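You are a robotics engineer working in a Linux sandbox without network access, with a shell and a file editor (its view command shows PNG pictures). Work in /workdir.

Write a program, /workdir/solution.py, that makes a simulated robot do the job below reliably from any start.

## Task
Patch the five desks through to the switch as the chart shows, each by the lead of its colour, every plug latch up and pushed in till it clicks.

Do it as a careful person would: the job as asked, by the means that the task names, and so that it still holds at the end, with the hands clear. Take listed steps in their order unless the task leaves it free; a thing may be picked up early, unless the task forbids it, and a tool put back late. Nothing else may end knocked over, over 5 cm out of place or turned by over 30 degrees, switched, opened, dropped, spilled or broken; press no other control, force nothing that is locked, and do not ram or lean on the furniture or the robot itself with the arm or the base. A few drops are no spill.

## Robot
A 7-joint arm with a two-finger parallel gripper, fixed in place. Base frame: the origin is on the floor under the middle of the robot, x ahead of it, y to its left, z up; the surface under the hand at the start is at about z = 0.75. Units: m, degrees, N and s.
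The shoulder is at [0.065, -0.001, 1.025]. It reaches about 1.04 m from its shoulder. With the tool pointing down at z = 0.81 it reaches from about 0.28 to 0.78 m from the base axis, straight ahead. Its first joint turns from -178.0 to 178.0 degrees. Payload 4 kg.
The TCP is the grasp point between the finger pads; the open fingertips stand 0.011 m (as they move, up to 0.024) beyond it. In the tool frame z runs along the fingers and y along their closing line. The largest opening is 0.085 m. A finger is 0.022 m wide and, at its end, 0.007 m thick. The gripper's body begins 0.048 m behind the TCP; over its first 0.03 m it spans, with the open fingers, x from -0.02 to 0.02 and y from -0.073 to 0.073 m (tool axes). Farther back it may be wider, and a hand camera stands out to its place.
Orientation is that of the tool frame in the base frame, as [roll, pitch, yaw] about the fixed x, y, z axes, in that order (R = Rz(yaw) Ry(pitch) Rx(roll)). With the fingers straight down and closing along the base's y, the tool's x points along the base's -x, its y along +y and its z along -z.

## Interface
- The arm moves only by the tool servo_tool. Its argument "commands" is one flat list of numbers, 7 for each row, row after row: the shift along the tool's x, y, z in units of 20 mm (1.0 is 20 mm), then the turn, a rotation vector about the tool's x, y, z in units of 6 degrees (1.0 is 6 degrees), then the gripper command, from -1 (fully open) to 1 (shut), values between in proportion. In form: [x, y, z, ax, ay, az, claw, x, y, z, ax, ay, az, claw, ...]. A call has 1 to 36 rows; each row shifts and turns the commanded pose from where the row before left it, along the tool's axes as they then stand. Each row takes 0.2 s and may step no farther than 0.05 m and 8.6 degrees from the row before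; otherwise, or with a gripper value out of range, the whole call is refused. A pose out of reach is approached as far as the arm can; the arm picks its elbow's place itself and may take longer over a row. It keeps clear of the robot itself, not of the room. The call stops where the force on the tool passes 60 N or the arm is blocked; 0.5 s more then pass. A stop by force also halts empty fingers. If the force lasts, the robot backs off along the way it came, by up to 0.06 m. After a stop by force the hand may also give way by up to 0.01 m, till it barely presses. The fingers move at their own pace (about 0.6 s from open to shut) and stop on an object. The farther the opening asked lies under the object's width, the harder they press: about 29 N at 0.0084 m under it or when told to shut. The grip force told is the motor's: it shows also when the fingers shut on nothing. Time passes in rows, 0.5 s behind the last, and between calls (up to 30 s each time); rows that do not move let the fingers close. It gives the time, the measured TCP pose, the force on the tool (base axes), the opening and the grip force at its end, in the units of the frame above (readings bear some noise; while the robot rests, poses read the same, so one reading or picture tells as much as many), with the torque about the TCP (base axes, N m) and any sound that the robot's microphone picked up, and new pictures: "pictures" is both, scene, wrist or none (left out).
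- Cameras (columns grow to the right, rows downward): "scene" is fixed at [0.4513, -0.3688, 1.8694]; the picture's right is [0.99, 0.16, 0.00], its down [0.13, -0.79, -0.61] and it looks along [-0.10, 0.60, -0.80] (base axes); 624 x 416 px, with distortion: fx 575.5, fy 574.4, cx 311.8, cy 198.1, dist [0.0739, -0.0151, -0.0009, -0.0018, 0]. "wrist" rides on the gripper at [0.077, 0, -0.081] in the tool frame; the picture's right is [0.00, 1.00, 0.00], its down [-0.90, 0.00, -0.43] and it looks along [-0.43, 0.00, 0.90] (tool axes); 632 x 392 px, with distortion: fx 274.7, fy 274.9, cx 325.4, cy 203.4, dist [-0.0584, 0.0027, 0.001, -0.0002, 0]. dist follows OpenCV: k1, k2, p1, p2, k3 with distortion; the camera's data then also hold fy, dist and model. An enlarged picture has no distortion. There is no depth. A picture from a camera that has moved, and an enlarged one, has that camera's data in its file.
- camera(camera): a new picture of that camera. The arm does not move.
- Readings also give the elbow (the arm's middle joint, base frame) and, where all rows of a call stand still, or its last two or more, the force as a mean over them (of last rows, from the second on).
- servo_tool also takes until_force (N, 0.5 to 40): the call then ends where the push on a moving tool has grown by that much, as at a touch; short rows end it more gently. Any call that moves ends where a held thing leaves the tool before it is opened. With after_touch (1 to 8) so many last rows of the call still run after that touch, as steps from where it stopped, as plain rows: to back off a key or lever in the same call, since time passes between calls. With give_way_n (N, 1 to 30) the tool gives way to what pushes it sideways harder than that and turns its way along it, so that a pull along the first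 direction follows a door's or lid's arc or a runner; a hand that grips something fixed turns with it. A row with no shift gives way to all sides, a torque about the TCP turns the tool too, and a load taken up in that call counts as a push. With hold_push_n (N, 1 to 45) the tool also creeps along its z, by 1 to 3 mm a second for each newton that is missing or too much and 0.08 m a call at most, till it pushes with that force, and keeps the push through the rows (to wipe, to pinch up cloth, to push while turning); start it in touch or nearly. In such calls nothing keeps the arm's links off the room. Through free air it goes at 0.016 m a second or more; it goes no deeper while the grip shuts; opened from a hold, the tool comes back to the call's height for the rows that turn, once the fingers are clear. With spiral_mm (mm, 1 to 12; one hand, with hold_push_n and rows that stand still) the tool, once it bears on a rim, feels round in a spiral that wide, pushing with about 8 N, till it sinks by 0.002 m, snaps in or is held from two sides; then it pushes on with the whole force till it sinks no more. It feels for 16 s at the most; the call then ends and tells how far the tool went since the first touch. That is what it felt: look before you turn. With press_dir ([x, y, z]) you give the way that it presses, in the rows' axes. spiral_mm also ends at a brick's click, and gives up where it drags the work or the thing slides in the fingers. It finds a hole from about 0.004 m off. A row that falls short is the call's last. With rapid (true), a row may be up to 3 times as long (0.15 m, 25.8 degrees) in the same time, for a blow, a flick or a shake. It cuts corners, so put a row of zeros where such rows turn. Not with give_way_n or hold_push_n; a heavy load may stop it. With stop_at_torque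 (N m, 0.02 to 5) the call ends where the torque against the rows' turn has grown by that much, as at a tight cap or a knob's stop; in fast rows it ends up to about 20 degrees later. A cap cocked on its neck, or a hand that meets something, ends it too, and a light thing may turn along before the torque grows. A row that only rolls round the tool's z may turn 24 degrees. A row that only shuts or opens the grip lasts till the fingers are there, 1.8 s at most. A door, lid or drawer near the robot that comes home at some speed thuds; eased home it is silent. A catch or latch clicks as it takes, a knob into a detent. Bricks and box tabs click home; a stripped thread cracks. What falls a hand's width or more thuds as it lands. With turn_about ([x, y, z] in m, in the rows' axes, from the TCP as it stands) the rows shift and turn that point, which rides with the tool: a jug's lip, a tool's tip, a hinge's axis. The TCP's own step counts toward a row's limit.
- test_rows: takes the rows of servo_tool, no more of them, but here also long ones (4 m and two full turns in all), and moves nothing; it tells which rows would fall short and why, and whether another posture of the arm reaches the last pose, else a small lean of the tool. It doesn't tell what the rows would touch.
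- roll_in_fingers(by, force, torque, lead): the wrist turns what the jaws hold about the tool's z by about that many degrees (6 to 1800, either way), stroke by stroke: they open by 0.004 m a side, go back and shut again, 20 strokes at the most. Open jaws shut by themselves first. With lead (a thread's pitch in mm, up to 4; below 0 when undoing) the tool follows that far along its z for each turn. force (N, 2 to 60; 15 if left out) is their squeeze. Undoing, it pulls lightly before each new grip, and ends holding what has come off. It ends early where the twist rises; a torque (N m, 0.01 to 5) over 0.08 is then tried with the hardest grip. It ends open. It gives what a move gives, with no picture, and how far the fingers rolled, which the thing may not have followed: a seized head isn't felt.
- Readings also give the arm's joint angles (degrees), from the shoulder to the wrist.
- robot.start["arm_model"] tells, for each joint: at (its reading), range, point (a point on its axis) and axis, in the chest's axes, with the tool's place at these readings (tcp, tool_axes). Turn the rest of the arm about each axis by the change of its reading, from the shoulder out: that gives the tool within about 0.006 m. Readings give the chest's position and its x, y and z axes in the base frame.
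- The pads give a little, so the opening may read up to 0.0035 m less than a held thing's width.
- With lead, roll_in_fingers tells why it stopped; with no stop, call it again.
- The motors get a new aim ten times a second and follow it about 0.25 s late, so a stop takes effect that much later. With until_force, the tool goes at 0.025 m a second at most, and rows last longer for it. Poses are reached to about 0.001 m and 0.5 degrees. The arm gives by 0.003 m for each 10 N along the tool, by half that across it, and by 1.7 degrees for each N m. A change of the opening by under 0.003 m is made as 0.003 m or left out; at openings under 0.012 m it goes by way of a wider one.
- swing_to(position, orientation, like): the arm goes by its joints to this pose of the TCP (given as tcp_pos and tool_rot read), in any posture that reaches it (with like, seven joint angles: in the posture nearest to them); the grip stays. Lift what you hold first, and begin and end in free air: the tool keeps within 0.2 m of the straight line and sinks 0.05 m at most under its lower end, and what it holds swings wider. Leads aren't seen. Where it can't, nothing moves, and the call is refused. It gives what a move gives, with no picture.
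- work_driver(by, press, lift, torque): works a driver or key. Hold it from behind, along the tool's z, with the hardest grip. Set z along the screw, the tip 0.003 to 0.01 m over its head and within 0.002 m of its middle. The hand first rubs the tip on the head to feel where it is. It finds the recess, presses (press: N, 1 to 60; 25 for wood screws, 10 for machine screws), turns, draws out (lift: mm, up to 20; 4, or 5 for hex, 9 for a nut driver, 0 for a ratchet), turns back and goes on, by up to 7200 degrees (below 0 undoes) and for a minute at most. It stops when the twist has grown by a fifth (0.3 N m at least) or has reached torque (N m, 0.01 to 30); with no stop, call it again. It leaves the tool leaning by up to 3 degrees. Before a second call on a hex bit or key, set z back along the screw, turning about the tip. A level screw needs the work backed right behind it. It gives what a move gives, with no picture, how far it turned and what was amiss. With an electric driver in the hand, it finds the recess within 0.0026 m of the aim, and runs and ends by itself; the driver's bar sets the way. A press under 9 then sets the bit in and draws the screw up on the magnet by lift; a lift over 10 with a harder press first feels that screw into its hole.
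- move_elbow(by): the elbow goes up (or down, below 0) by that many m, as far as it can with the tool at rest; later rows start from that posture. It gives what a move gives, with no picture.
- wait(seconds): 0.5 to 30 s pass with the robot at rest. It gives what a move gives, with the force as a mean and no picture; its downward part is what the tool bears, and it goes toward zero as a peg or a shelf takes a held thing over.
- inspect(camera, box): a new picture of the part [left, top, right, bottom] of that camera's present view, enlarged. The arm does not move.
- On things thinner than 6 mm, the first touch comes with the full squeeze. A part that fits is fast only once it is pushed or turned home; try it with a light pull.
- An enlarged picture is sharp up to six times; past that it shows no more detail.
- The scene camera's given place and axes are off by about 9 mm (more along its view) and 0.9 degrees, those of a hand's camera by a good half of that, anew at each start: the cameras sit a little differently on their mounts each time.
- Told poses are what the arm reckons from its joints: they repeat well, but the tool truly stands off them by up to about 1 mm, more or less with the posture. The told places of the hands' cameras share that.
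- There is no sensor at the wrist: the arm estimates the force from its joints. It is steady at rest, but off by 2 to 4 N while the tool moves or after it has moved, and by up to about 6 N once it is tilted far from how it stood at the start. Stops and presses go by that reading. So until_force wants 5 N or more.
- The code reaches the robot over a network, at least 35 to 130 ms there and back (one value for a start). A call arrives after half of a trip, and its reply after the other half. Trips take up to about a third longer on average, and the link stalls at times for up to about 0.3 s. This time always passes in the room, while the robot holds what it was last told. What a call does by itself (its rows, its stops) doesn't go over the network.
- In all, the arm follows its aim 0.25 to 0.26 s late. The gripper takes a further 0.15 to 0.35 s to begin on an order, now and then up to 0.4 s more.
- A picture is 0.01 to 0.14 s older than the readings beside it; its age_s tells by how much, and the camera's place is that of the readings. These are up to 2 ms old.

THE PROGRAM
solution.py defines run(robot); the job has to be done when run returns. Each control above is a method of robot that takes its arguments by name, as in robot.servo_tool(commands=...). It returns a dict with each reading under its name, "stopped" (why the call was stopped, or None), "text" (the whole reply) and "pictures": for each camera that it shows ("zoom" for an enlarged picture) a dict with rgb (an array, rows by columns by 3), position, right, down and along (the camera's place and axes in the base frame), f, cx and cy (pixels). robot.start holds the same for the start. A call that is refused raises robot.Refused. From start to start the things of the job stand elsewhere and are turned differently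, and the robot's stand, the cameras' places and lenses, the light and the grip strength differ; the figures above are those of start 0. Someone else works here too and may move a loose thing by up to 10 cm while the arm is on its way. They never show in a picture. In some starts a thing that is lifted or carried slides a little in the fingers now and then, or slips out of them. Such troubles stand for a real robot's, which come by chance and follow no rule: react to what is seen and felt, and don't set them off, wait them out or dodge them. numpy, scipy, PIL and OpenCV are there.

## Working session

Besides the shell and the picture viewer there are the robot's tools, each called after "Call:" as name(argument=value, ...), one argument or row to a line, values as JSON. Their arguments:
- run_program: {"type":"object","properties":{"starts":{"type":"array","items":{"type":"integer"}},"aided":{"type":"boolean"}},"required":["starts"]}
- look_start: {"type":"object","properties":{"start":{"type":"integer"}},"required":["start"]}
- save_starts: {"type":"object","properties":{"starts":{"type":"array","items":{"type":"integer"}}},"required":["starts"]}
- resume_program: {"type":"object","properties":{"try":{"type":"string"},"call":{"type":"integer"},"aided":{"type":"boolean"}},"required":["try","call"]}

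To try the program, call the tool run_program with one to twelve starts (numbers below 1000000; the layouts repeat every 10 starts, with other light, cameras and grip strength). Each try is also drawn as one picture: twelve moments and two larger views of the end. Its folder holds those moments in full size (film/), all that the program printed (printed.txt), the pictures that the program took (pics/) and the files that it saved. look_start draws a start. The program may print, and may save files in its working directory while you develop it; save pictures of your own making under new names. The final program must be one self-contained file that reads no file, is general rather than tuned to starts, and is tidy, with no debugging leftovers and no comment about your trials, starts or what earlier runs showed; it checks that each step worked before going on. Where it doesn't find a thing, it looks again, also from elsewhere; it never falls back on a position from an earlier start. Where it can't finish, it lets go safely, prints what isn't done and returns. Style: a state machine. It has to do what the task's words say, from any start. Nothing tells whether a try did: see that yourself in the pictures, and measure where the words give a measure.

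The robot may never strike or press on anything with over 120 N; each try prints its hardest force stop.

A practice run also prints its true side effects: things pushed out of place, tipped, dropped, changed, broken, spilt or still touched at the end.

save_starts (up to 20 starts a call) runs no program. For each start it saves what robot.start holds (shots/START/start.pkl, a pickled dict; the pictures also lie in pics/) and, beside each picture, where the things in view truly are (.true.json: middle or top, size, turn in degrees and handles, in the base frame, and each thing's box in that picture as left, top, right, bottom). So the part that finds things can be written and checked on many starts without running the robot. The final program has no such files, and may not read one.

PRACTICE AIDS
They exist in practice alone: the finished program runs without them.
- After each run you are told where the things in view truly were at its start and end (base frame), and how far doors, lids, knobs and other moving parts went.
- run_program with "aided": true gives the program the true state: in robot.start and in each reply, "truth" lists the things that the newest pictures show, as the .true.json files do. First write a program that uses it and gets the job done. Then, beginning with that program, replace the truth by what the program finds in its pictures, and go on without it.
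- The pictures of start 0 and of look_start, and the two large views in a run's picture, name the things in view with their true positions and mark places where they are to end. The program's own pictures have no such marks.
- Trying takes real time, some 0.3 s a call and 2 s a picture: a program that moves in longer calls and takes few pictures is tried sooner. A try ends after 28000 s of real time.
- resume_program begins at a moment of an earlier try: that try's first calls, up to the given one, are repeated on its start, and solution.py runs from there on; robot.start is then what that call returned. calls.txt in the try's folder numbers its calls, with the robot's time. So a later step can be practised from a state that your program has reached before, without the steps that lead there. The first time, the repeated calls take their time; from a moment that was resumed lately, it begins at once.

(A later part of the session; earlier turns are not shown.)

View /workdir/tmp/a.png

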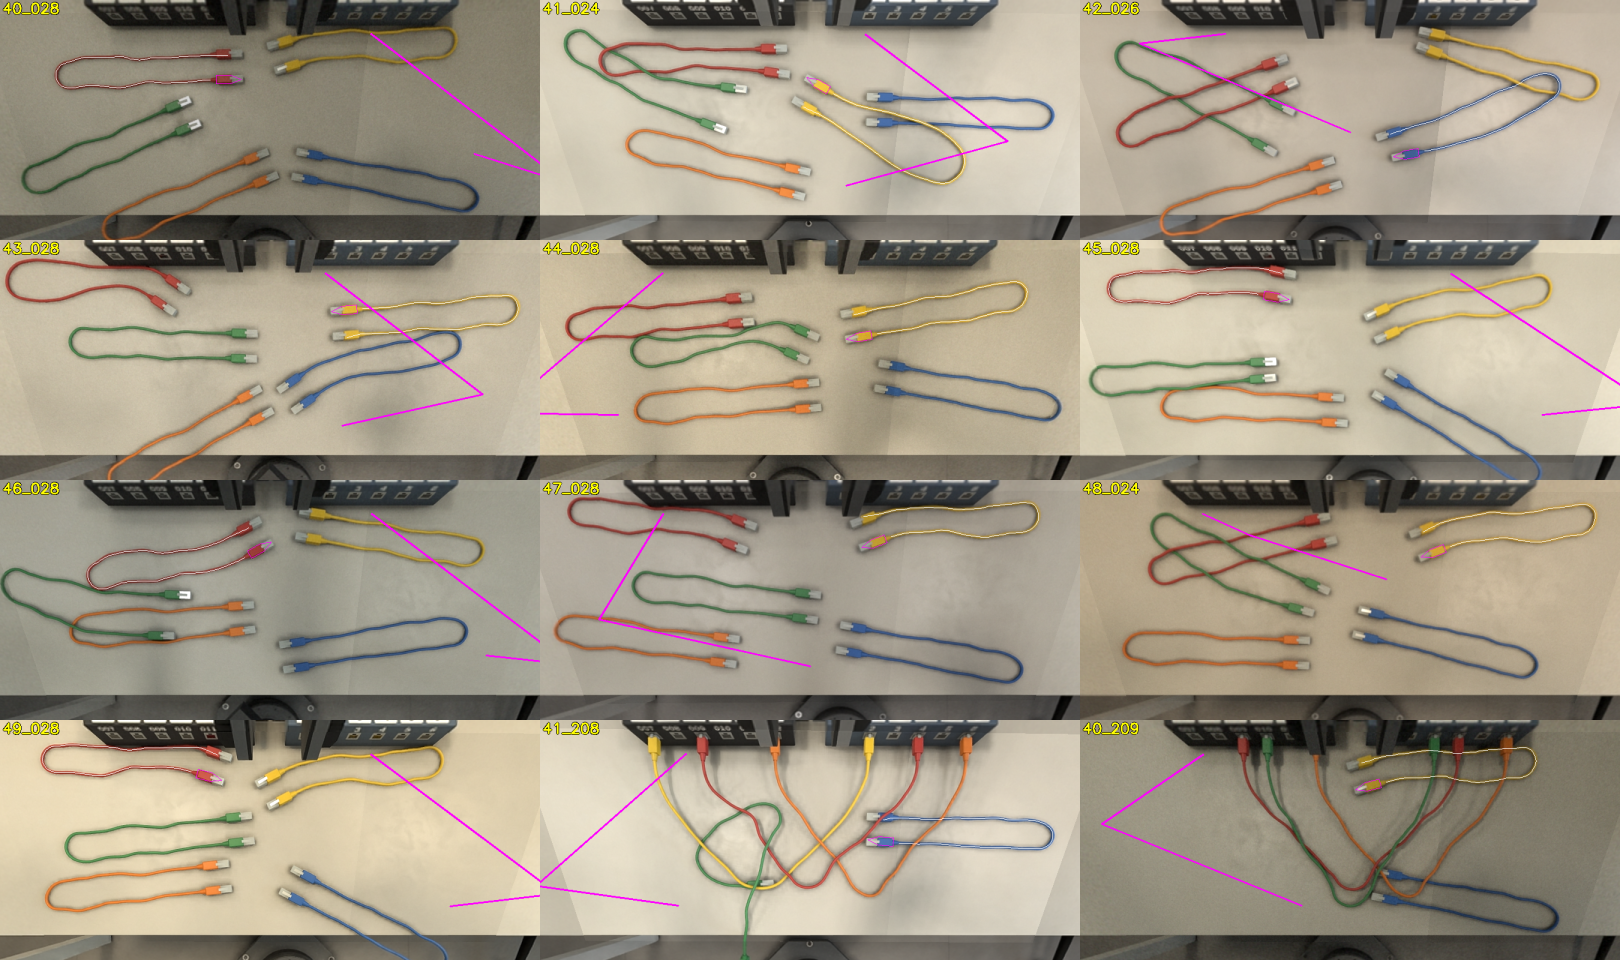

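```bash
cd /workdir; wc -l src/*.py dev/*.py; cat src/a_head.py src/g_grasp.py
```

```text
    81 src/a_head.py
   133 src/b_arm.py
    74 src/c_cam.py
   182 src/d_box.py
   115 src/e_read.py
   307 src/f_plug.py
   197 src/g_grasp.py
   579 src/h_job.py
     3 dev/al.py
    34 dev/al2.py
    19 dev/ba0.py
    36 dev/ba1.py
    89 dev/base.py
    35 dev/brief.py
    19 dev/c9.py
    10 dev/c9b.py
    23 dev/c9c.py
     5 dev/calls.py
    17 dev/col.py
    23 dev/e1.py
    18 dev/e2.py
    35 dev/e3.py
    20 dev/e4.py
    34 dev/e5.py
    27 dev/e6.py
    23 dev/e7.py
    27 dev/e8.py
    10 dev/en.py
    26 dev/ev.py
    16 dev/fit1.py
    24 dev/hook.py
    13 dev/lay.py
    63 dev/lib.py
    25 dev/m1.py
    12 dev/mk.py
    17 dev/mont.py
    12 dev/ov.py
    13 dev/ov2.py
    54 dev/q.py
    13 dev/t1.py
    11 dev/t2.py
     3 dev/t3.py
    11 dev/t4.py
     6 dev/t5.py
     8 dev/t6.py
    14 dev/t7.py
    24 dev/tr.py
    33 dev/trace.py
    33 dev/x1.py
    12 dev/x2.py
    19 dev/x3.py
  2637 total
"""Patch five desks through to a switch as the patch chart shows.

The wrist camera finds the two boxes, calibrates its own mount on their jacks and labels, and
reads the chart.  Then, plug by plug: look, grip from above, carry, measure plug and jack in one
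picture, push till the latch clicks, let go.  `Job` is the state machine.
"""
import math
from collections import Counter
from dataclasses import dataclass, field
from enum import Enum, auto
from itertools import combinations, permutations, product

import cv2
import numpy as np
from scipy import ndimage
from scipy.optimize import least_squares
from scipy.spatial.transform import Rotation

MM = 0.001
UP = np.array([0.0, 0.0, 1.0])
TABLE_Z = 0.75
LEADS = 5

# The boxes.  Heights are above the table.
PORTS, PITCH = 6, 38 * MM
BOX_WIDTH, BOX_DEPTH, BOX_HEIGHT = 249 * MM, 105 * MM, 60 * MM
JACK_HEIGHT, FRAME_HEIGHT = 30 * MM, 30.9 * MM
FRAME_SIZE, LABEL_SIZE, LABEL_BACK = (19.2 * MM, 18.9 * MM), (33.4 * MM, 22.5 * MM), 15.1 * MM

# A plug, from the middle of its coloured boot: x toward the nose, z toward the latch.
BOOT = np.array([12.2, 7.0, 6.0]) * MM
NOSE = np.array([30.2, 5.85, 4.05]) * MM
TAIL = -22.4 * MM
SEATED = 13.5 * MM
CABLE_LENGTH, CABLE_WIDTH = 0.555, 4.6 * MM

# The hand.
FULL_GAP, OPEN = 85 * MM, 22 * MM
TIP, HOVER, HANG = 24.5 * MM, 100 * MM, 0.66
# Its outline beside the jaws: height over the fingertips, and how far it stands out from a pad.
HAND = np.array([[0, 7.5], [6, 10], [12, 13], [39, 14], [46, 29], [60, 37], [80, 48]]) * MM

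# The arm: its shoulder, the way from its wrist to the TCP, and how far it gives for each newton.
SHOULDER = np.array([0.065, 0.0, 1.025])
WRIST, GIVE = 0.31, 0.3 * MM


def unit(v):
    return np.asarray(v, float) / np.linalg.norm(v)


def wrap(degrees):
    return (degrees + 180) % 360 - 180


def bearing(v):
    return math.degrees(math.atan2(v[1], v[0]))


def level_axes(heading):
    """Columns: ahead, left and up, for a heading in degrees."""
    return Rotation.from_euler("z", heading, degrees=True).as_matrix()


def tool_axes(heading, lean=0.0):
    """Fingers down, or leaning ahead; they close across the heading and the camera is behind."""
    return Rotation.from_euler("yz", [180 - lean, heading], degrees=True).as_matrix()


def rectangle(middle, a, b):
    return np.array([middle - a - b, middle + a - b, middle + a + b, middle - a + b])


def stretch(pos, heading=0.0, lean=0.0):
    """How far the wrist is from the shoulder.  The elbow is straight at 0.73."""
    return np.linalg.norm(pos - WRIST * tool_axes(heading, lean)[:, 2] - SHOULDER)


def lean_for(pos, heading, most=16):
    """The least lean that brings the pose within easy reach."""
    return min(range(0, most + 1, 4), key=lambda lean: max(stretch(pos, heading, lean), 0.695))
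@dataclass
class Grasp:
    """The tool's pose with the open fingertips on the table.  They come down `run_up` behind it
    and slide forward, which sweeps other cables off the plug."""
    pos: np.ndarray
    axes: np.ndarray
    heading: float
    gap: float
    run_up: float = 0.0
    cost: float = 0.0

    @property
    def landing(self):
        return self.pos - level_axes(self.heading)[:, 0] * self.run_up


def rolled_axes(heading, lean, roll):
    return Rotation.from_rotvec(level_axes(heading)[:, 0] * math.radians(roll)).as_matrix() @ tool_axes(heading, lean)


def grasp_at(bench, point, heading, gap, lean=0.0, roll=0.0, run_up=0.0):
    axes = rolled_axes(heading, lean, roll)
    tips = bench.above(point, np.abs(axes[2, :2]) @ [11 * MM, gap / 2 + 7 * MM])
    return Grasp(tips - axes[:, 2] * TIP, axes, heading, gap, run_up)


def hand_is_clear(plan, pos, axes, gap, margin=2 * MM):
    """Whether the hand can come straight down to this pose past the boxes and the seated plugs."""
    heights = np.arange(0, 80, 3) * MM
    out, half = gap / 2 + np.interp(heights, *HAND.T), np.where(heights < 37 * MM, 11 * MM, 14 * MM)
    points = pos + np.vstack([np.column_stack([x * half, y * out, TIP - heights])
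                              for x in (-1, 0, 1) for y in (-1, -0.5, 0, 0.5, 1)]) @ axes.T
    low = points[points[:, 2] < plan.bench.table + BOX_HEIGHT + margin]
    if any((box.distance(low) < margin).any() for box in plan.bench.boxes):
        return False
    for plug in plan.seated:
        x, y, z = ((low - plug.pos) @ plug.axes).T
        if ((x > TAIL - 8 * MM) & (np.abs(y) < BOOT[1] + margin) & (z < BOOT[2] + margin)).any():
            return False
    return True


def can_reach(point, heading):
    """Whether the hand can hover over this point of the table with that heading."""
    hover = np.append(point[:2], TABLE_Z + HOVER)
    return abs(wrap(heading - bearing(point - SHOULDER))) < 152 and 0.28 < stretch(hover) < 0.72


def clutter(plan, plugs):
    """The plan's obstacles: 1 for a cable, 4 for a plug."""
    image = np.float32(plan.leads >= 0)
    for plug in plugs:
        paint_hull(image, plan.cells(plug.hull()), 4)
    return image


def clutter_around(plan, plug, others, length):
    """The obstacles that stay when the plug is moved with that length of its cable."""
    moved = np.zeros(plan.leads.shape, np.uint8)
    course = np.vstack([plug.at(NOSE[0]), plug.cable[:round(length / LINK)]])
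    cv2.polylines(moved, [plan.cells(course).round().astype(np.int32)], False, 1, round(24 * MM / plan.cell))
    image = clutter(plan, others)
    return np.where(moved & (plan.leads == plug.lead) & (image < 4), 0, image)


def under_fingers(plan, image, grasp, start, end):
    """The image under the fingertips while they slide from `start` to `end`, behind the grasp."""
    out = np.arange(-1, 10, 1.5) + grasp.gap / 2 / MM
    points = patch(np.arange(-start / MM - 12, 12.1 - end / MM, 2), [*out, *-out])
    return plan.lookup(grasp.pos + grasp.axes[:, 2] * TIP + points @ level_axes(grasp.heading).T, image)


def is_covered(plan, plug):
    leads = plan.lookup(plug.pos + patch(range(-20, 31), (-3, 0, 3)) @ plug.axes.T)
    return ((leads >= 0) & (leads != plug.lead)).sum() > 5


def plan_grasp(plan, plug, others, lean):
    """The plainest way to take the plug by its boot with the camera behind it, or None."""
    if not can_reach(plug.pos, plug.heading):
        return None
    image = clutter(plan, others)
    paint_hull(image, plan.cells(plug.hull(1.5 * MM)), 0)
    covered = is_covered(plan, plug)
    best_cost, best = math.inf, None
    for roll, gap, back, run_up in product((0, 8, -8), (22, 19), (2, 7, 11), range(0, 49, 6)):
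        cost = abs(roll) / 4 + (22 - gap) / 4 + back / 6 + run_up / 15 + (run_up > 0)
        if cost >= best_cost:
            continue
        grasp = grasp_at(plan.bench, plug.at(-back * MM), plug.heading, gap * MM, lean, roll, run_up * MM)
        landing = under_fingers(plan, image, grasp, grasp.run_up, grasp.run_up)
        if landing.mean() > 0.01:
            if covered or run_up or roll or landing.max() > 1:
                continue
            cost += 2
        if under_fingers(plan, image, grasp, grasp.run_up, 0).max() > 1:
            cost += 3
        if cost < best_cost and all(hand_is_clear(plan, pos, grasp.axes, grasp.gap) and plan.bench.to_edge(pos) > 0
                                    for pos in (grasp.pos, grasp.landing)):
            best_cost, best, grasp.cost = cost, grasp, cost + 4 * covered
    return best


def crowding(plan, image, pos, heading):
    """How poor a place this is for a plug that is to be picked up."""
    bench, axes = plan.bench, level_axes(heading)
    near = plan.lookup(pos + patch(range(-36, 37, 3), range(-27, 28, 3)) @ axes.T, image).mean()
    wide = plan.lookup(pos + patch(range(-54, 55, 6), range(-48, 49, 6)) @ axes.T, image).mean()
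    ahead, left, _ = (pos - bench.middle) @ bench.axes
    astray = max(0, 85 * MM - bench.room(pos)) + max(0, ahead + 60 * MM) + 3 * max(0, 50 * MM - bench.to_edge(pos), abs(left) - 0.4)
    grasp = grasp_at(bench, pos, heading, OPEN)
    awkward = not (can_reach(pos, heading - 15) and can_reach(pos, heading + 15) and hand_is_clear(plan, grasp.pos, grasp.axes, OPEN, 12 * MM))
    return 30 * near + 15 * wide + astray / (15 * MM) + 4 * awkward


def plan_tow(plan, plug, others, skip=0):
    """A grasp on the plug's cable and a path for it that trails the plug into the open: points
    and headings of the hand.  None if the cable has no free stretch."""
    bench, image = plan.bench, clutter(plan, others)
    anchors = [seated.at(TAIL) for seated in plan.seated if seated.lead == plug.lead]
    best_cost, best = math.inf, None
    for k in range(3 + skip, min(len(plug.cable) - 3, round(0.6 * CABLE_LENGTH / LINK)), 2):
        if k * LINK / (60 * MM) + 1 > best_cost:
            break
        spot, heading = plug.cable[k], bearing(plug.cable[k - 2] - plug.cable[k + 2])
        grasp = grasp_at(bench, spot, heading if can_reach(spot, heading) else heading + 180, 17 * MM)
        if (under_fingers(plan, image, grasp, 2 * MM, -2 * MM).mean() > 0.01 or bench.to_edge(spot) < 15 * MM
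                or not can_reach(spot, grasp.heading) or not hand_is_clear(plan, grasp.pos, grasp.axes, grasp.gap, 3 * MM)):
            continue
        around = clutter_around(plan, plug, others, k * LINK + 0.1)
        rod = plug.pos[:2] - spot[:2]
        length = np.linalg.norm(rod) + plug.unseen
        for angle in range(-100, 101, 20):
            way, hand, path = level_axes(heading + 180 + angle)[:, 0], grasp.pos, []
            trailer, turn = spot[:2] + unit(rod) * length, 0
            for n in range(1, 31):
                hand = hand + way * 10 * MM
                trailer = hand[:2] + unit(trailer - hand[:2]) * length
                turn += np.clip(wrap(bearing(trailer - hand[:2]) - bearing(rod) - turn), -7, 7)
                cost = k * LINK / (60 * MM) + n / 10 + abs(angle) / 150
                slack = [CABLE_LENGTH - k * LINK - plug.unseen - 50 * MM - np.linalg.norm(hand - anchor) for anchor in anchors]
                if (cost > best_cost or min(slack, default=1) < 0 and n > 1 and np.linalg.norm(hand - anchors[0]) > np.linalg.norm(path[-1][0] - anchors[0])
                        or bench.to_edge(hand) < 15 * MM or not can_reach(hand, grasp.heading + turn)
                        or not hand_is_clear(plan, hand, tool_axes(grasp.heading + turn), grasp.gap, 3 * MM)):
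                    break
                path.append((hand, grasp.heading + turn))
                if n >= 4 and n % 2 == 0:
                    trailing = plug.heading if length > 0.15 else bearing(rod)
                    cost += crowding(plan, around, bench.above(trailer, BOOT[2]), trailing + turn)
                    if cost < best_cost:
                        best_cost, best = cost, (grasp, list(path))
    return best


def plan_lay(plan, image, seat):
    """How to lay a hanging lead down on the way to its jack, with the other plug in the open and the
    cable's bend the way it was coiled: the point where that plug touches down, the heading from there,
    and the corner at which the hand turns to the jack."""
    bench, best_cost, best = plan.bench, math.inf, None
    side, goal = np.sign((seat.pos - bench.middle) @ bench.axes[:, 1]), bench.above(seat.at(-40 * MM), 0)
    for spot, swing in product(bench.spot(-0.18) + patch(range(-90, 91, 18), range(-400, 401, 20)) @ bench.axes.T, (50, 70)):
        heading = bearing(spot - SHOULDER) + side * swing
        way, rest = level_axes(heading)[:, 0], goal - spot
        if not 0.2 < np.linalg.norm(rest) < 0.9 * CABLE_LENGTH or np.cross(rest, way)[2] * side < -0.1:
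            continue
        wanted = (CABLE_LENGTH ** 2 - rest @ rest) / (2 * (CABLE_LENGTH - rest @ way))
        corners = [c for c in spot + np.outer(np.arange(0.12, wanted, 0.02), way)
                   if bench.room(c) > 50 * MM and bench.to_edge(c) > 50 * MM and stretch(c + UP * HOVER) < 0.7]
        if corners:
            cost = (crowding(plan, image, spot + way * NOSE[0], heading + 180)
                    + (wanted - np.linalg.norm(corners[-1] - spot)) / 0.1 + np.linalg.norm(spot - SHOULDER) / 0.2)
            if cost < best_cost:
                best_cost, best = cost, (spot, heading, corners[-1])
    return best


def finished_course(bench, seats):
    """Roughly where a lead comes to lie once both its plugs are in: a V that points at the robot."""
    tails = np.array([bench.above(seat.at(TAIL), BOOT[2]) for seat in seats])
    sag = 0.92 * math.sqrt(max(CABLE_LENGTH ** 2 - np.sum((tails[0] - tails[1]) ** 2), 0)) / 2
    knees, tip = tails - bench.axes[:, 0] * 0.2 * sag, tails.mean(0) - bench.axes[:, 0] * sag
    return np.vstack([np.linspace(a, b, 20) for tail, knee in zip(tails, knees) for a, b in ((tail, knee), (knee, tip))])


def hindrance(plan, plugs, seats, plug):
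    """How much harder the plug is to get at once the lead of `plugs` is in its seats."""
    course = finished_course(plan.bench, seats)
    hauled = max(plan.lies_under(own, plug.lead) for own in plugs) > 2
    near_seat = any(np.linalg.norm((plug.pos - seat.at(TAIL))[:2]) < 60 * MM for seat in seats)
    covered = np.linalg.norm(course - plug.pos, axis=1).min() < 30 * MM
    return 3 * hauled + 4 * near_seat + (6 if plan.bench.to_edge(plug.cable).min(initial=1) < 0 else 4) * covered


def winding(plug):
    """Above zero if the plug's cable turns to the plug's right, as that of a pair's left plug does."""
    ways = np.diff(plug.cable[::4], axis=0)
    return wrap(np.diff(np.degrees(np.arctan2(ways[:, 1], ways[:, 0])))).sum()
```

```bash
cd /workdir; cat src/h_job.py
```

```text
class State(Enum):
    SURVEY = auto()
    CALIBRATE = auto()
    READ = auto()
    CHOOSE = auto()
    INSPECT = auto()
    GRIP = auto()
    HOIST = auto()
    CARRY = auto()
    ALIGN = auto()
    ENTER = auto()
    PUSH = auto()
    RELEASE = auto()
    TOW = auto()
    REGRIP = auto()
    SET_DOWN = auto()
    LET_GO = auto()
    TURN_OVER = auto()
    CHECK = auto()
    RETIRE = auto()
    DONE = auto()


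@dataclass(eq=False)
class Socket:
    """A jack that the chart wants filled."""
    lead: int
    box: Box
    index: int
    name: str
    filled: bool = False
    clicked: bool = False
    pushes: int = 0

    def seat(self):
        return Plug(self.lead, self.box.port(self.index, back=SEATED - NOSE[0]), self.box.axes)

    @property
    def lean(self):
        """How the hand has to lean to push a plug in here."""
        return lean_for(self.box.port(self.index, 50 * MM), self.box.heading)

    def vacate(self):
        self.filled, self.clicked, self.pushes = False, False, 0


STANDOFF = 19 * MM
MAX_SURVEYS, MAX_ROUNDS, MAX_PUSHES, MAX_FAULTS = 3, 40, 3, 8


class Job:
    def __init__(self, robot):
        self.robot = robot
        self.arm = Arm(robot)
        self.eye = Eye(robot, self.arm)
        self.boxes, self.views, self.sockets, self.snags = [], [], [], []
        self.surveys, self.rounds, self.searches, self.faults = 0, 0, 0, 0
        self.plug = None
        self.turns, self.tries = Counter(), Counter()

    def run(self):
        state = State.SURVEY
        while state is not State.DONE:
            try:
                state = self.step(state)
            except Exception as trouble:
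                state = self.recover(state, trouble)
        if not self.sockets:
            print("Not done: the boxes or the chart could not be made out.")
        for socket in self.sockets:
            if not socket.filled:
                print("Not done:", socket.name)

    def step(self, state):
        return getattr(self, state.name.lower())()

    def recover(self, state, trouble):
        """After a refused call or a picture that made no sense: lets go safely and starts afresh."""
        print(f"{state.name} was given up: {trouble!r}")
        self.faults += 1
        self.arm.aim_here()
        if state is State.RETIRE:
            return State.DONE
        if self.plug:
            self.snags.append(self.plug)
        if state in (State.HOIST, State.CARRY, State.ALIGN, State.TURN_OVER):
            return State.SET_DOWN
        return State.LET_GO

    # Finding the boxes and reading the chart.

    def survey(self):
        """Sweeps the table for the two boxes; each further sweep looks from elsewhere."""
        self.surveys += 1
        if self.surveys > MAX_SURVEYS:
            return State.RETIRE
        self.arm.open_to(OPEN)
        if self.arm.joints[5] > 0 or self.surveys > 1:
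            self.arm.reset_posture()
        self.boxes, self.views = [], []
        start = bearing(self.arm.pos - SHOULDER)
        reach, lean, distance = ((0.6, 15, 0.38), (0.7, 25, 0.42), (0.5, 5, 0.4))[self.surveys - 1]
        for azimuth in sorted(range(-35 - 10 * self.surveys, 96 + 10 * self.surveys, 30), key=lambda a: abs(a - start)):
            self.eye.face(SHOULDER * [1, 1, 0] + level_axes(azimuth) @ [reach, 0, TABLE_Z + BOX_HEIGHT], azimuth, lean, distance)
            for box in find_boxes(self.eye.shoot()):
                if all(np.linalg.norm(box.foot - other.foot) > 0.1 for other in self.boxes):
                    self.boxes.append(box)
            if len(self.boxes) == 2:
                self.boxes.sort(key=lambda box: -bearing(box.foot))
                return State.CALIBRATE
        return State.SURVEY

    def calibrate(self):
        for k, turn, lean, distance, slant in [(0, 0, 25, 0.27, 15), (0, 80, 0, 0.28, 12), (0, -65, 5, 0.30, 12),
                                               (1, -90, 0, 0.28, 12), (1, 0, 30, 0.27, 15), (1, 60, 5, 0.30, 12)]:
            box = self.boxes[k]
            self.eye.face(box.foot + UP * 45 * MM, box.heading + turn + 5 * (self.surveys - 1), lean, distance, slant)
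            view = self.eye.shoot(box.marks(), 20)
            self.views.append((view, bright_quads(view)))
            self.eye.mount, self.boxes, counts, miss = calibrate(self.views, self.boxes, self.eye.mount)
        self.say("calibrated", counts, miss)
        return State.READ if min(counts) >= 2 * PORTS and miss < 0.6 else State.SURVEY

    def read(self):
        """Reads the labels and the chart, from one place after another, till they agree."""
        bench = self.bench = Bench(self.boxes)
        views = [view for view, _ in self.views]
        self.stand_back()
        white = bench.survey_table(self.eye.shoot())
        ahead, left, _ = bench.axes.T
        for side, lean, distance in ((0, 40, 0.42), (0.03, 50, 0.42), (-0.06, 45, 0.4), (0, 35, 0.48)):
            for box in self.boxes:
                box.names = read_labels(views, box)
            middle = bench.spot(0.17, side, 0.14)
            self.eye.face(middle, bench.heading, lean, distance)
            rows = read_chart(self.eye.shoot(rectangle(middle, left * 0.2, ahead * 0.06 + UP * 0.12)), white, self.boxes)
            self.say("chart", bench.depth, [(a, round(b), c) for a, b, c in rows])
            self.sockets = self.sockets_for(rows)
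            if self.sockets:
                self.palette = Palette(white, [hue for _, hue, _ in rows])
                return State.CHOOSE
            for box in self.boxes:
                self.eye.face(box.port(2.5, BOX_HEIGHT, LABEL_BACK), box.heading, lean - 30, 0.28)
                views.append(self.eye.shoot(box.marks(), 20))
        return State.SURVEY

    def sockets_for(self, rows):
        """The jacks that the chart's rows name; none unless each row joins one box to the other."""
        names = [name for desk, _, port in rows for name in (desk, port)]
        if len(rows) != LEADS or None in names or len(set(names)) < len(names):
            return []
        for boxes in (self.boxes, self.boxes[::-1]):
            if all(box.names.count(name) == 1 for box, name in zip(boxes * LEADS, names)):
                return [Socket(lead, box, box.names.index(name), f"{colour_name(hue)} lead in {name}")
                        for lead, (desk, hue, port) in enumerate(rows) for box, name in zip(boxes, (desk, port))]
        return []

    # Choosing a plug.

    def stand_back(self, side=0.0):
        """Takes the hand high above the table, from where the camera sees all of it."""
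        arm, bench = self.arm, self.bench
        pose = bench.spot(-0.165, side, 0.35), bench.heading, -6
        arm.rise_to(bench.table + 0.13)
        if not arm.travel(*pose) or abs(arm.joints[2]) > 120:
            arm.reset_posture()
            arm.travel(*pose)
        if abs(arm.joints[2]) > 70:
            arm.raise_elbow()

    def seated(self):
        return [socket.seat() for socket in self.sockets if socket.filled]

    def overview(self):
        bench, side = self.bench, (0, 0.15, -0.15)[self.searches % 3]
        self.stand_back(side)
        ahead, left, _ = bench.axes.T
        views = [self.eye.shoot(rectangle(bench.spot(-0.15, side + half), left * 0.14, ahead * 0.16)) for half in (0.12, -0.12)]
        views.append(self.eye.shoot())
        return Plan(views, self.palette, bench, self.seated(), bench.spot(-0.15, side), bench.axes, (0.24, 0.55), MM)

    def failures(self, plug):
        """How often the plug has been tried in vain where it lies now."""
        return sum(old.lead == plug.lead and np.linalg.norm(old.pos - plug.pos) < 15 * MM for old in self.snags)

    def snag(self, state):
        self.snags.append(self.plug)
        return state

    def trouble(self, plug, plugs):
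        """How hard the plug is to pick up."""
        grasp = plug.score and plan_grasp(self.plan, plug, [other for other in plugs if other is not plug], 0)
        return (grasp.cost if grasp else 12) + 5 * self.failures(plug) + 10 * max(0, 0.9 - plug.score)

    def next_lead(self, loose, troubles):
        """A lead that is begun, or the first of the order in which the leads get least in each other's way."""
        def cost(order):
            return sum(min(troubles[plug] + sum(hindrances[first, plug] for first in order[:n]) for plug in loose[lead])
                       * (1 - n / 50) for n, lead in enumerate(order))

        for plug in self.seated():
            if plug.lead in loose and self.tries[plug.lead] < 8:
                return plug.lead
        seats = {lead: [socket.seat() for socket in self.sockets if socket.lead == lead] for lead in loose}
        hindrances = {(lead, plug): hindrance(self.plan, loose[lead], seats[lead], plug)
                      for lead in loose for plug in troubles if plug.lead != lead}
        order = min(permutations(loose), key=lambda order: cost(order) + 10 * (self.tries[order[0]] // 4))
        self.say("order", order, round(cost(order), 1))
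        return order[0]

    def choose(self):
        self.rounds += 1
        empty = [socket for socket in self.sockets if not socket.filled]
        if not empty or self.rounds > MAX_ROUNDS:
            return State.CHECK
        self.plan = self.overview()
        loose = {lead: self.plan.loose_plugs(lead) for lead in {socket.lead for socket in empty}}
        self.searches = 0 if all(loose.values()) else self.searches + 1
        loose = {lead: plugs for lead, plugs in loose.items() if plugs}
        if not loose:
            return State.CHOOSE
        plugs = sum(loose.values(), [])
        troubles = {plug: self.trouble(plug, plugs) for plug in plugs}
        lead = self.next_lead(loose, troubles)
        self.tries[lead] += 1
        self.plug = min(loose[lead], key=troubles.get)
        self.others = [plug for plug in plugs if plug is not self.plug]
        # The left plug of a pair goes to the left box, so that the cable keeps its bend.
        sockets = sorted((socket for socket in empty if socket.lead == lead), key=lambda s: bearing(s.box.foot))
        self.socket = sockets[-1 if winding(self.plug) > 0 else 0]
        in_reach = can_reach(self.plug.pos, self.plug.heading) and self.bench.to_edge(self.plug.pos) > 0
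        return State.INSPECT if in_reach and self.failures(self.plug) % 2 == 0 else State.TOW

    def look_down(self, point, heading):
        """Stands the camera above the point and a little behind it."""
        lean = lean_for(self.bench.above(point + level_axes(heading)[:, 0] * 45 * MM, HOVER + 15 * MM), heading)
        self.eye.face(point, heading, lean, (self.bench.table + 0.196 - point[2]) / math.cos(math.radians(10 + lean)), 10)

    def inspect(self):
        """A close look, and the choice of a grasp."""
        plug = self.plug
        self.look_down(plug.pos, plug.heading)
        view = self.eye.shoot(rectangle(plug.at(-15 * MM), plug.axes[:, 0] * 50 * MM, plug.axes[:, 1] * 50 * MM))
        near = Plan([view], self.palette, self.bench, self.seated(), plug.pos, plug.axes, (80 * MM, 60 * MM), 0.5 * MM)
        doubt, likeness = (10 * MM, 0.9) if plug.score else (25 * MM, 0.7)
        found = [p for p in near.search(plug.lead)
                 if np.linalg.norm(p.pos - plug.pos) < doubt and p.axes[:, 0] @ plug.axes[:, 0] > likeness]
        if not found:
            return self.snag(State.CHOOSE if plug.score else State.TOW)
        leads = self.palette.classify(view)
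        self.plug = fit_plug(view, leads, found[0], np.array([3 * MM, 3 * MM, 1 * MM, 0.02, 0.03, 0.1]))
        self.plug.cable = plug.cable
        self.grasp = plan_grasp(near, self.plug, self.others, self.socket.lean)
        self.covered = is_covered(near, self.plug)
        self.latch_up = latch_notch(view, leads, self.plug) > 1.2 * MM
        self.say("near", self.plug, "notch", latch_notch(view, leads, self.plug), "covered", self.covered, self.grasp)
        return State.GRIP if self.grasp and self.plug.score > 0.3 else self.snag(State.TOW)

    # Picking it up.

    def come_down(self, grasp):
        """Lowers the open fingers till they touch.  Returns how far that is above the table."""
        arm = self.arm
        arm.open_to(grasp.gap)
        if (arm.line(self.bench.above(grasp.landing, HOVER), grasp.axes, rest=0)
                and arm.line(grasp.landing + UP * 40 * MM, step=20 * MM)):
            arm.touch(-UP * 52 * MM, 7)
        return arm.pos[2] - grasp.pos[2]

    def grip(self):
        arm, plug, grasp = self.arm, self.plug, self.grasp
        height = self.come_down(grasp)
        self.say("touched", height)
        if abs(height) > 6.5 * MM:
            return self.snag(State.CHOOSE)
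        arm.line(grasp.pos + UP * (height + 0.8 * MM), step=6 * MM, until_force=10)
        arm.open_to(0)
        if arm.gap > 2 * BOOT[1] + 2 * MM and height < 3 * MM:
            # A cable lies beside the boot: grip above it.
            arm.open_to(grasp.gap)
            arm.line(arm.aim + UP * 4.7 * MM)
            arm.open_to(0)
        self.say("shut", arm.gap, (arm.pos - grasp.pos) @ plug.axes)
        on_its_side = abs(arm.gap - 2 * BOOT[2]) < 0.8 * MM
        if abs(arm.gap - 2 * BOOT[1]) > 1.2 * MM and not on_its_side:
            arm.open_to(grasp.gap)
            return self.snag(State.CHOOSE)
        local = arm.axes.T @ (self.bench.above(plug.pos, BOOT[2] + abs(arm.axes[2, 1]) * 5 * MM) - arm.pos)
        self.held = local * [1, 0, 1], tool_axes(0, self.socket.lean).T
        if self.covered or grasp.run_up:
            back = arm.aim - plug.axes[:, 0] * 45 * MM + UP * 6 * MM
            if hand_is_clear(self.plan, back, arm.aim_axes, arm.gap):
                arm.line(back, step=10 * MM, rest=0)
        if on_its_side:
            return State.TURN_OVER
        return State.CARRY if any(twin.lead == plug.lead for twin in self.seated()) else State.HOIST

    def in_hand(self):
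        return Plug(self.plug.lead, self.arm.pos + self.arm.axes @ self.held[0], self.arm.axes @ self.held[1])

    def holds_plug(self):
        return abs(self.arm.gap - 2 * BOOT[1]) < 3 * MM

    def pose_at(self, depth):
        """The tool's pose that has the held plug square to the jack, its tip that deep in it."""
        box = self.socket.box
        axes = box.axes @ self.held[1].T
        return self.jack + box.axes[:, 0] * (depth - NOSE[0]) - axes @ self.held[0], axes

    def depth(self):
        return (self.in_hand().at(NOSE[0]) - self.jack) @ self.socket.box.axes[:, 0]

    def hoist(self):
        """Lifts the whole lead off the table, which frees it from the others, and lays it back on top of them."""
        def move(point, height, turn, **options):
            to, heading = bench.above(point, height), bearing(point - SHOULDER) + turn
            return arm.travel(to, heading, max(lean_for(to, heading, 72), 150 * (height - 0.36)), step=0.016, spin=4, **options)

        arm, bench = self.arm, self.bench
        image = np.where(self.plan.leads == self.plug.lead, 0, clutter(self.plan, [p for p in self.others if p.lead != self.plug.lead]))
        spot, heading, corner = plan_lay(self.plan, image, self.socket.seat())
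        self.say("lay", (spot - bench.middle) @ bench.axes / MM, round(wrap(heading - bench.heading)), (corner - bench.middle) @ bench.axes / MM)
        turn, start = np.clip(wrap(heading - bearing(spot - SHOULDER)), -45, 45), spot - unit(corner - spot) * 50 * MM
        arm.line(bench.above(arm.aim, HOVER), until_force=15)
        if not arm.stopped:
            move(self.plug.cable.mean(0), HANG, 0, until_force=15)
        if arm.stopped:
            return self.snag(State.SET_DOWN)
        move(start, HANG, turn)
        self.robot.wait(seconds=2)
        move(corner, HANG - np.linalg.norm(corner - start), turn)
        return State.CARRY

    def arch_from(self, anchor):
        """Points and headings that lift a half-patched lead off the table and lay it down from above."""
        arm, box = self.arm, self.socket.box
        ahead, left, _ = box.axes.T
        span = (self.jack - anchor) @ left
        side, lifted = np.sign(span), self.bench.above(arm.aim, 0.25) - anchor
        last = anchor + left * (span + side * 0.07) - ahead * 0.09 + UP * 0.09
        turn = arm.turn_to(last, box.heading + side * 45)
        return [(anchor + lifted * min(1, 0.85 * CABLE_LENGTH / np.linalg.norm(lifted)), arm.heading),
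                (anchor + left * side * 0.1 - ahead * 0.15 + UP * 0.38, arm.heading + turn / 2), (last, arm.heading + turn)]

    def carry(self):
        arm, socket = self.arm, self.socket
        self.jack, self.misses = socket.box.port(socket.index), 0
        pos, axes = self.pose_at(-STANDOFF)
        stops = []
        for twin in self.seated():
            if twin.lead == socket.lead:
                stops = [(self.bench.above(arm.aim, HOVER), arm.heading)] + self.arch_from(twin.at(TAIL))
        for to, heading in stops + [(self.bench.above(pos, HOVER), socket.box.heading)]:
            arm.travel(to, heading, socket.lean, step=0.02, spin=6, until_force=15)
            if arm.stopped:
                return self.snag(State.SET_DOWN)
        if arm.line(pos, axes, step=0.015, rest=2):
            self.say("carried", arm.force @ socket.box.axes, arm.gap)
            return State.ALIGN
        return self.snag(State.SET_DOWN)

    # Plugging it in.

    def align(self):
        """Measures the plug in the fingers and the jack in one picture."""
        arm, box = self.arm, self.socket.box
        guess = self.in_hand()
        frame = rectangle(self.jack, box.axes[:, 1] * 13 * MM, UP * 15 * MM)
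        view = self.eye.shoot(np.vstack([guess.hull(4 * MM), frame]))
        leads = self.palette.classify(view)
        spread = np.array([0.8 * MM, 1 * MM, 2 * MM, 0.005, 0.1, 0.005])
        rough = fit_plug(view, leads, guess, 2 * spread, reach=6 * MM)
        nose = nose_tip(view, rough)
        plug = fit_plug(view, leads, guess, spread, nose=nose, start=rough)
        jack = locate_jack(view, box, self.socket.index)
        self.say("align", plug, (plug.pos - guess.pos) @ guess.axes / MM, nose is not None, jack is not None and (jack - self.jack) @ box.axes / MM, latch_notch(view, leads, plug))
        if plug.score < 0.25 or not self.holds_plug():
            return State.SET_DOWN
        if not self.latch_up and abs(latch_notch(view, leads, plug)) < 0.3 * MM:
            return State.TURN_OVER
        pitch = Rotation.from_matrix(tool_axes(0) @ arm.axes.T @ plug.axes).as_rotvec(degrees=True)[1]
        self.held = arm.axes.T @ (plug.pos - arm.pos), tool_axes(0, pitch).T
        self.sight = arm.axes.T @ unit(plug.at(NOSE[0]) - view.pos)
        if jack is not None:
            self.jack = jack
        if abs(pitch - self.socket.lean) > 17 or not hand_is_clear(self.plan, *self.pose_at(SEATED - 4 * MM), arm.gap, 0):
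            return State.SET_DOWN
        return State.ENTER

    def enter(self):
        """Brings the nose into the jack's mouth."""
        arm, ahead = self.arm, self.socket.box.axes[:, 0]
        arm.heard = ""
        arm.line(*self.pose_at(-5 * MM), step=6 * MM)
        arm.touch(ahead * (SEATED + 8 * MM), 8)
        met = self.depth()
        self.say("met", met)
        if self.holds_plug() and met < 3 * MM:
            self.misses += 1
            if self.misses == 1 and -10 * MM < met < -1.2 * MM:
                # The picture gave the nose's line of sight; the touch tells how far along it the nose is.
                self.held = self.held[0] - self.sight * met / (arm.axes @ self.sight @ ahead), self.held[1]
                arm.line(arm.aim - ahead * 5 * MM, rest=0)
                return State.ENTER
            arm.press(ahead, 15, 10, spiral_mm=3)
            self.say("spiral", self.depth())
            if self.depth() > 3 * MM:
                self.square_up()
        if self.holds_plug() and self.depth() > 2.5 * MM:
            return State.PUSH
        arm.line(*self.pose_at(-STANDOFF), step=8 * MM, rest=2)
        return State.ALIGN if self.misses < 4 and self.holds_plug() else State.SET_DOWN

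    def square_up(self):
        """Feeling for the mouth leaves the plug askew: turns it square about its nose."""
        depth = self.depth()
        self.jack = self.in_hand().at(NOSE[0]) - self.socket.box.axes[:, 0] * depth
        self.arm.line(*self.pose_at(depth - 0.5 * MM))

    def push(self):
        """Presses harder and harder till the latch clicks, then once more to the stop."""
        arm, socket = self.arm, self.socket
        ahead = socket.box.axes[:, 0]
        for force in (17, 24, 31, 38, 45)[:2 if socket.clicked else 4 + (socket.pushes > 0)]:
            arm.press(ahead, force, 9)
            self.say("pressed", force, self.depth(), arm.force @ socket.box.axes, arm.heard)
            if "snap" in arm.heard:
                arm.press(ahead, force, 5)
                break
        arm.relax(ahead)
        self.say("home", self.depth(), arm.force @ socket.box.axes)
        socket.pushes += 1
        if not socket.clicked and "snap" not in arm.heard and socket.pushes >= MAX_PUSHES:
            if arm.line(*self.pose_at(-STANDOFF), step=4 * MM, until_force=20):
                socket.vacate()
                return State.SET_DOWN
        return State.RELEASE

    def release(self):
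        arm, socket = self.arm, self.socket
        arm.open_to(OPEN)
        arm.line(arm.aim - socket.box.axes[:, 0] * 3 * MM + UP * 5 * MM, rest=0)
        arm.line(self.bench.above(arm.aim, HOVER), tool_axes(socket.box.heading, socket.lean), rest=0)
        socket.clicked |= "snap" in arm.heard
        return State.REGRIP if self.judge(socket) else State.CHOOSE

    def judge(self, socket):
        """Looks at the jack, up to three times, and notes whether it is done.  True if its plug
        wants another push."""
        seat = socket.seat()
        for side, turn in ((0, 0), (25 * MM, 15), (-25 * MM, -15)):
            self.look_down(seat.at(0, side), socket.box.heading + turn)
            view = self.eye.shoot(seat.hull(12 * MM))
            leads = self.palette.classify(view)
            plug = fit_plug(view, leads, seat, np.array([6 * MM, 1.5 * MM, 0.3 * MM, 0.02, 0.03, 0.05]), reach=5 * MM)
            self.say("seat", plug, (plug.pos - seat.pos) @ seat.axes / MM, latch_notch(view, leads, plug))
            if plug.score > 0.35:
                break
        else:
            socket.vacate()
            return False
        self.socket, self.plug = socket, plug
        short = (seat.pos - plug.pos) @ seat.axes[:, 0]
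        if short > 3 * MM:
            socket.clicked = False
        if socket.clicked:
            socket.filled = short < 1.5 * MM or socket.pushes > 1
        else:
            socket.filled = short < 0.8 * MM and socket.pushes > 1 and latch_notch(view, leads, plug) > 0.6 * MM
        return not socket.filled

    def regrip(self):
        """Takes hold of a plug that sits in its jack, but not home."""
        arm, socket, plug = self.arm, self.socket, self.plug
        pos = plug.at(-5 * MM, 0, -4 * MM) - tool_axes(socket.box.heading, socket.lean)[:, 2] * TIP
        arm.heard = ""
        arm.travel(self.bench.above(pos, HOVER), socket.box.heading, socket.lean)
        if arm.line(pos, step=10 * MM, until_force=8):
            arm.open_to(0)
        if self.holds_plug():
            self.held = arm.axes.T @ (plug.pos - arm.pos), tool_axes(0, socket.lean).T
            self.jack = socket.box.port(socket.index)
            return State.PUSH
        socket.pushes += 1
        if socket.pushes <= MAX_PUSHES:
            return State.RELEASE
        arm.open_to(OPEN)
        return State.CHOOSE

    # Getting at plugs that lie badly.

    def tow(self):
        """Draws a plug that the fingers can't get at into the open by its cable."""
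        arm = self.arm
        tow = plan_tow(self.plan, self.plug, self.others, skip=self.failures(self.plug) // 2 * 3)
        self.say("tow", tow and ((tow[0].pos - self.bench.middle) @ self.bench.axes / MM, len(tow[1]), (tow[1][-1][0] - self.bench.middle) @ self.bench.axes / MM, round(tow[1][-1][1] - tow[0].heading)))
        if tow is None:
            return self.snag(State.CHOOSE)
        grasp, path = tow
        arm.rise_to(self.bench.table + HOVER)
        arm.travel(self.bench.above(grasp.pos, HOVER), grasp.heading)
        height = self.come_down(grasp)
        if abs(height) < 5.5 * MM:
            arm.line(arm.aim + UP * 0.6 * MM, rest=0)
            arm.open_to(0)
            self.say("touched", height, "shut", arm.gap)
            lift = UP * 18 * MM
            if 0.4 < arm.gap / CABLE_WIDTH < 1.7 and arm.line(grasp.pos + lift, grasp.axes, step=10 * MM, rest=0):
                arm.follow([(pos + lift, tool_axes(heading)) for pos, heading in path], until_force=9)
                arm.touch(-1.3 * lift)
            arm.open_to(grasp.gap)
        return self.snag(State.CHOOSE)

    def free_place(self, headings, least_room=0.0):
        """The nearest clear bit of table for the held plug, and a heading for it."""
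        bench = self.bench
        image = np.where(self.plan.leads == self.plug.lead, 0, clutter(self.plan, self.others))
        here = bench.above(self.arm.aim, BOOT[2])
        places = here + patch(range(-196, 57, 14), range(-126, 127, 14)) @ bench.axes.T
        twins = [twin.pos for twin in self.plan.seated if twin.lead == self.plug.lead]
        return min(product(places, headings), key=lambda p: (
            crowding(self.plan, image, *p) + np.linalg.norm(p[0] - here) / 0.12 + 20 * (bench.room(p[0]) < least_room)
            + 20 * any(np.linalg.norm(p[0] - twin) > 0.8 * CABLE_LENGTH for twin in twins)))

    def lay_down(self, pos, heading, roll=0.0):
        arm, height = self.arm, HOVER - 10 * MM
        arm.rise_to(self.bench.table + height)
        arm.travel(self.bench.above(pos, height), heading, arm.lean, step=0.02, spin=6, until_force=15)
        axes = rolled_axes(arm.heading, arm.lean, roll)
        arm.line(arm.aim + (arm.aim_axes - axes) @ self.held[0], axes)
        arm.touch(-UP * (arm.aim[2] - self.bench.table))

    def set_down(self):
        """Lays the held plug on a free bit of table."""
        if self.arm.gap > 3 * MM:
            self.lay_down(*self.free_place(self.arm.heading + np.array([0, -30, 30])))
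        return State.LET_GO

    def let_go(self):
        if self.faults <= MAX_FAULTS + 1:
            self.arm.open_to(OPEN)
        if self.faults > MAX_FAULTS:
            return State.RETIRE
        return State.CHOOSE if self.sockets else State.SURVEY

    def turn_over(self):
        """Lays the held plug down on an edge, so that it tips onto its next side."""
        arm, lead = self.arm, self.plug.lead
        roll = 60 * (-1) ** (self.turns[lead] // 3)
        self.turns[lead] += 1
        self.lay_down(*self.free_place(self.bench.heading + np.array([0, -20, 20]), 0.13), roll)
        arm.open_to(OPEN + 6 * MM)
        arm.line(arm.aim - arm.aim_axes[:, 2] * 30 * MM, step=6 * MM)
        arm.rise_to(self.bench.table + HOVER)
        arm.line(arm.aim, rolled_axes(arm.heading, 0, 0))
        return State.CHOOSE

    # Finishing.

    def check(self):
        """A last look at every plug, as later work may have loosened one."""
        self.arm.rise_to(self.bench.table + HOVER)
        for socket in sorted(self.sockets, key=lambda s: bearing(s.seat().pos)):
            if socket.filled and self.judge(socket) and self.rounds <= MAX_ROUNDS:
                return State.REGRIP
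        done = all(socket.filled for socket in self.sockets)
        return State.RETIRE if done or self.rounds > MAX_ROUNDS else State.CHOOSE

    def retire(self):
        if self.sockets:
            self.stand_back()
        return State.DONE

    def say(self, *what):
        pass


def run(robot):
    Job(robot).run()
```

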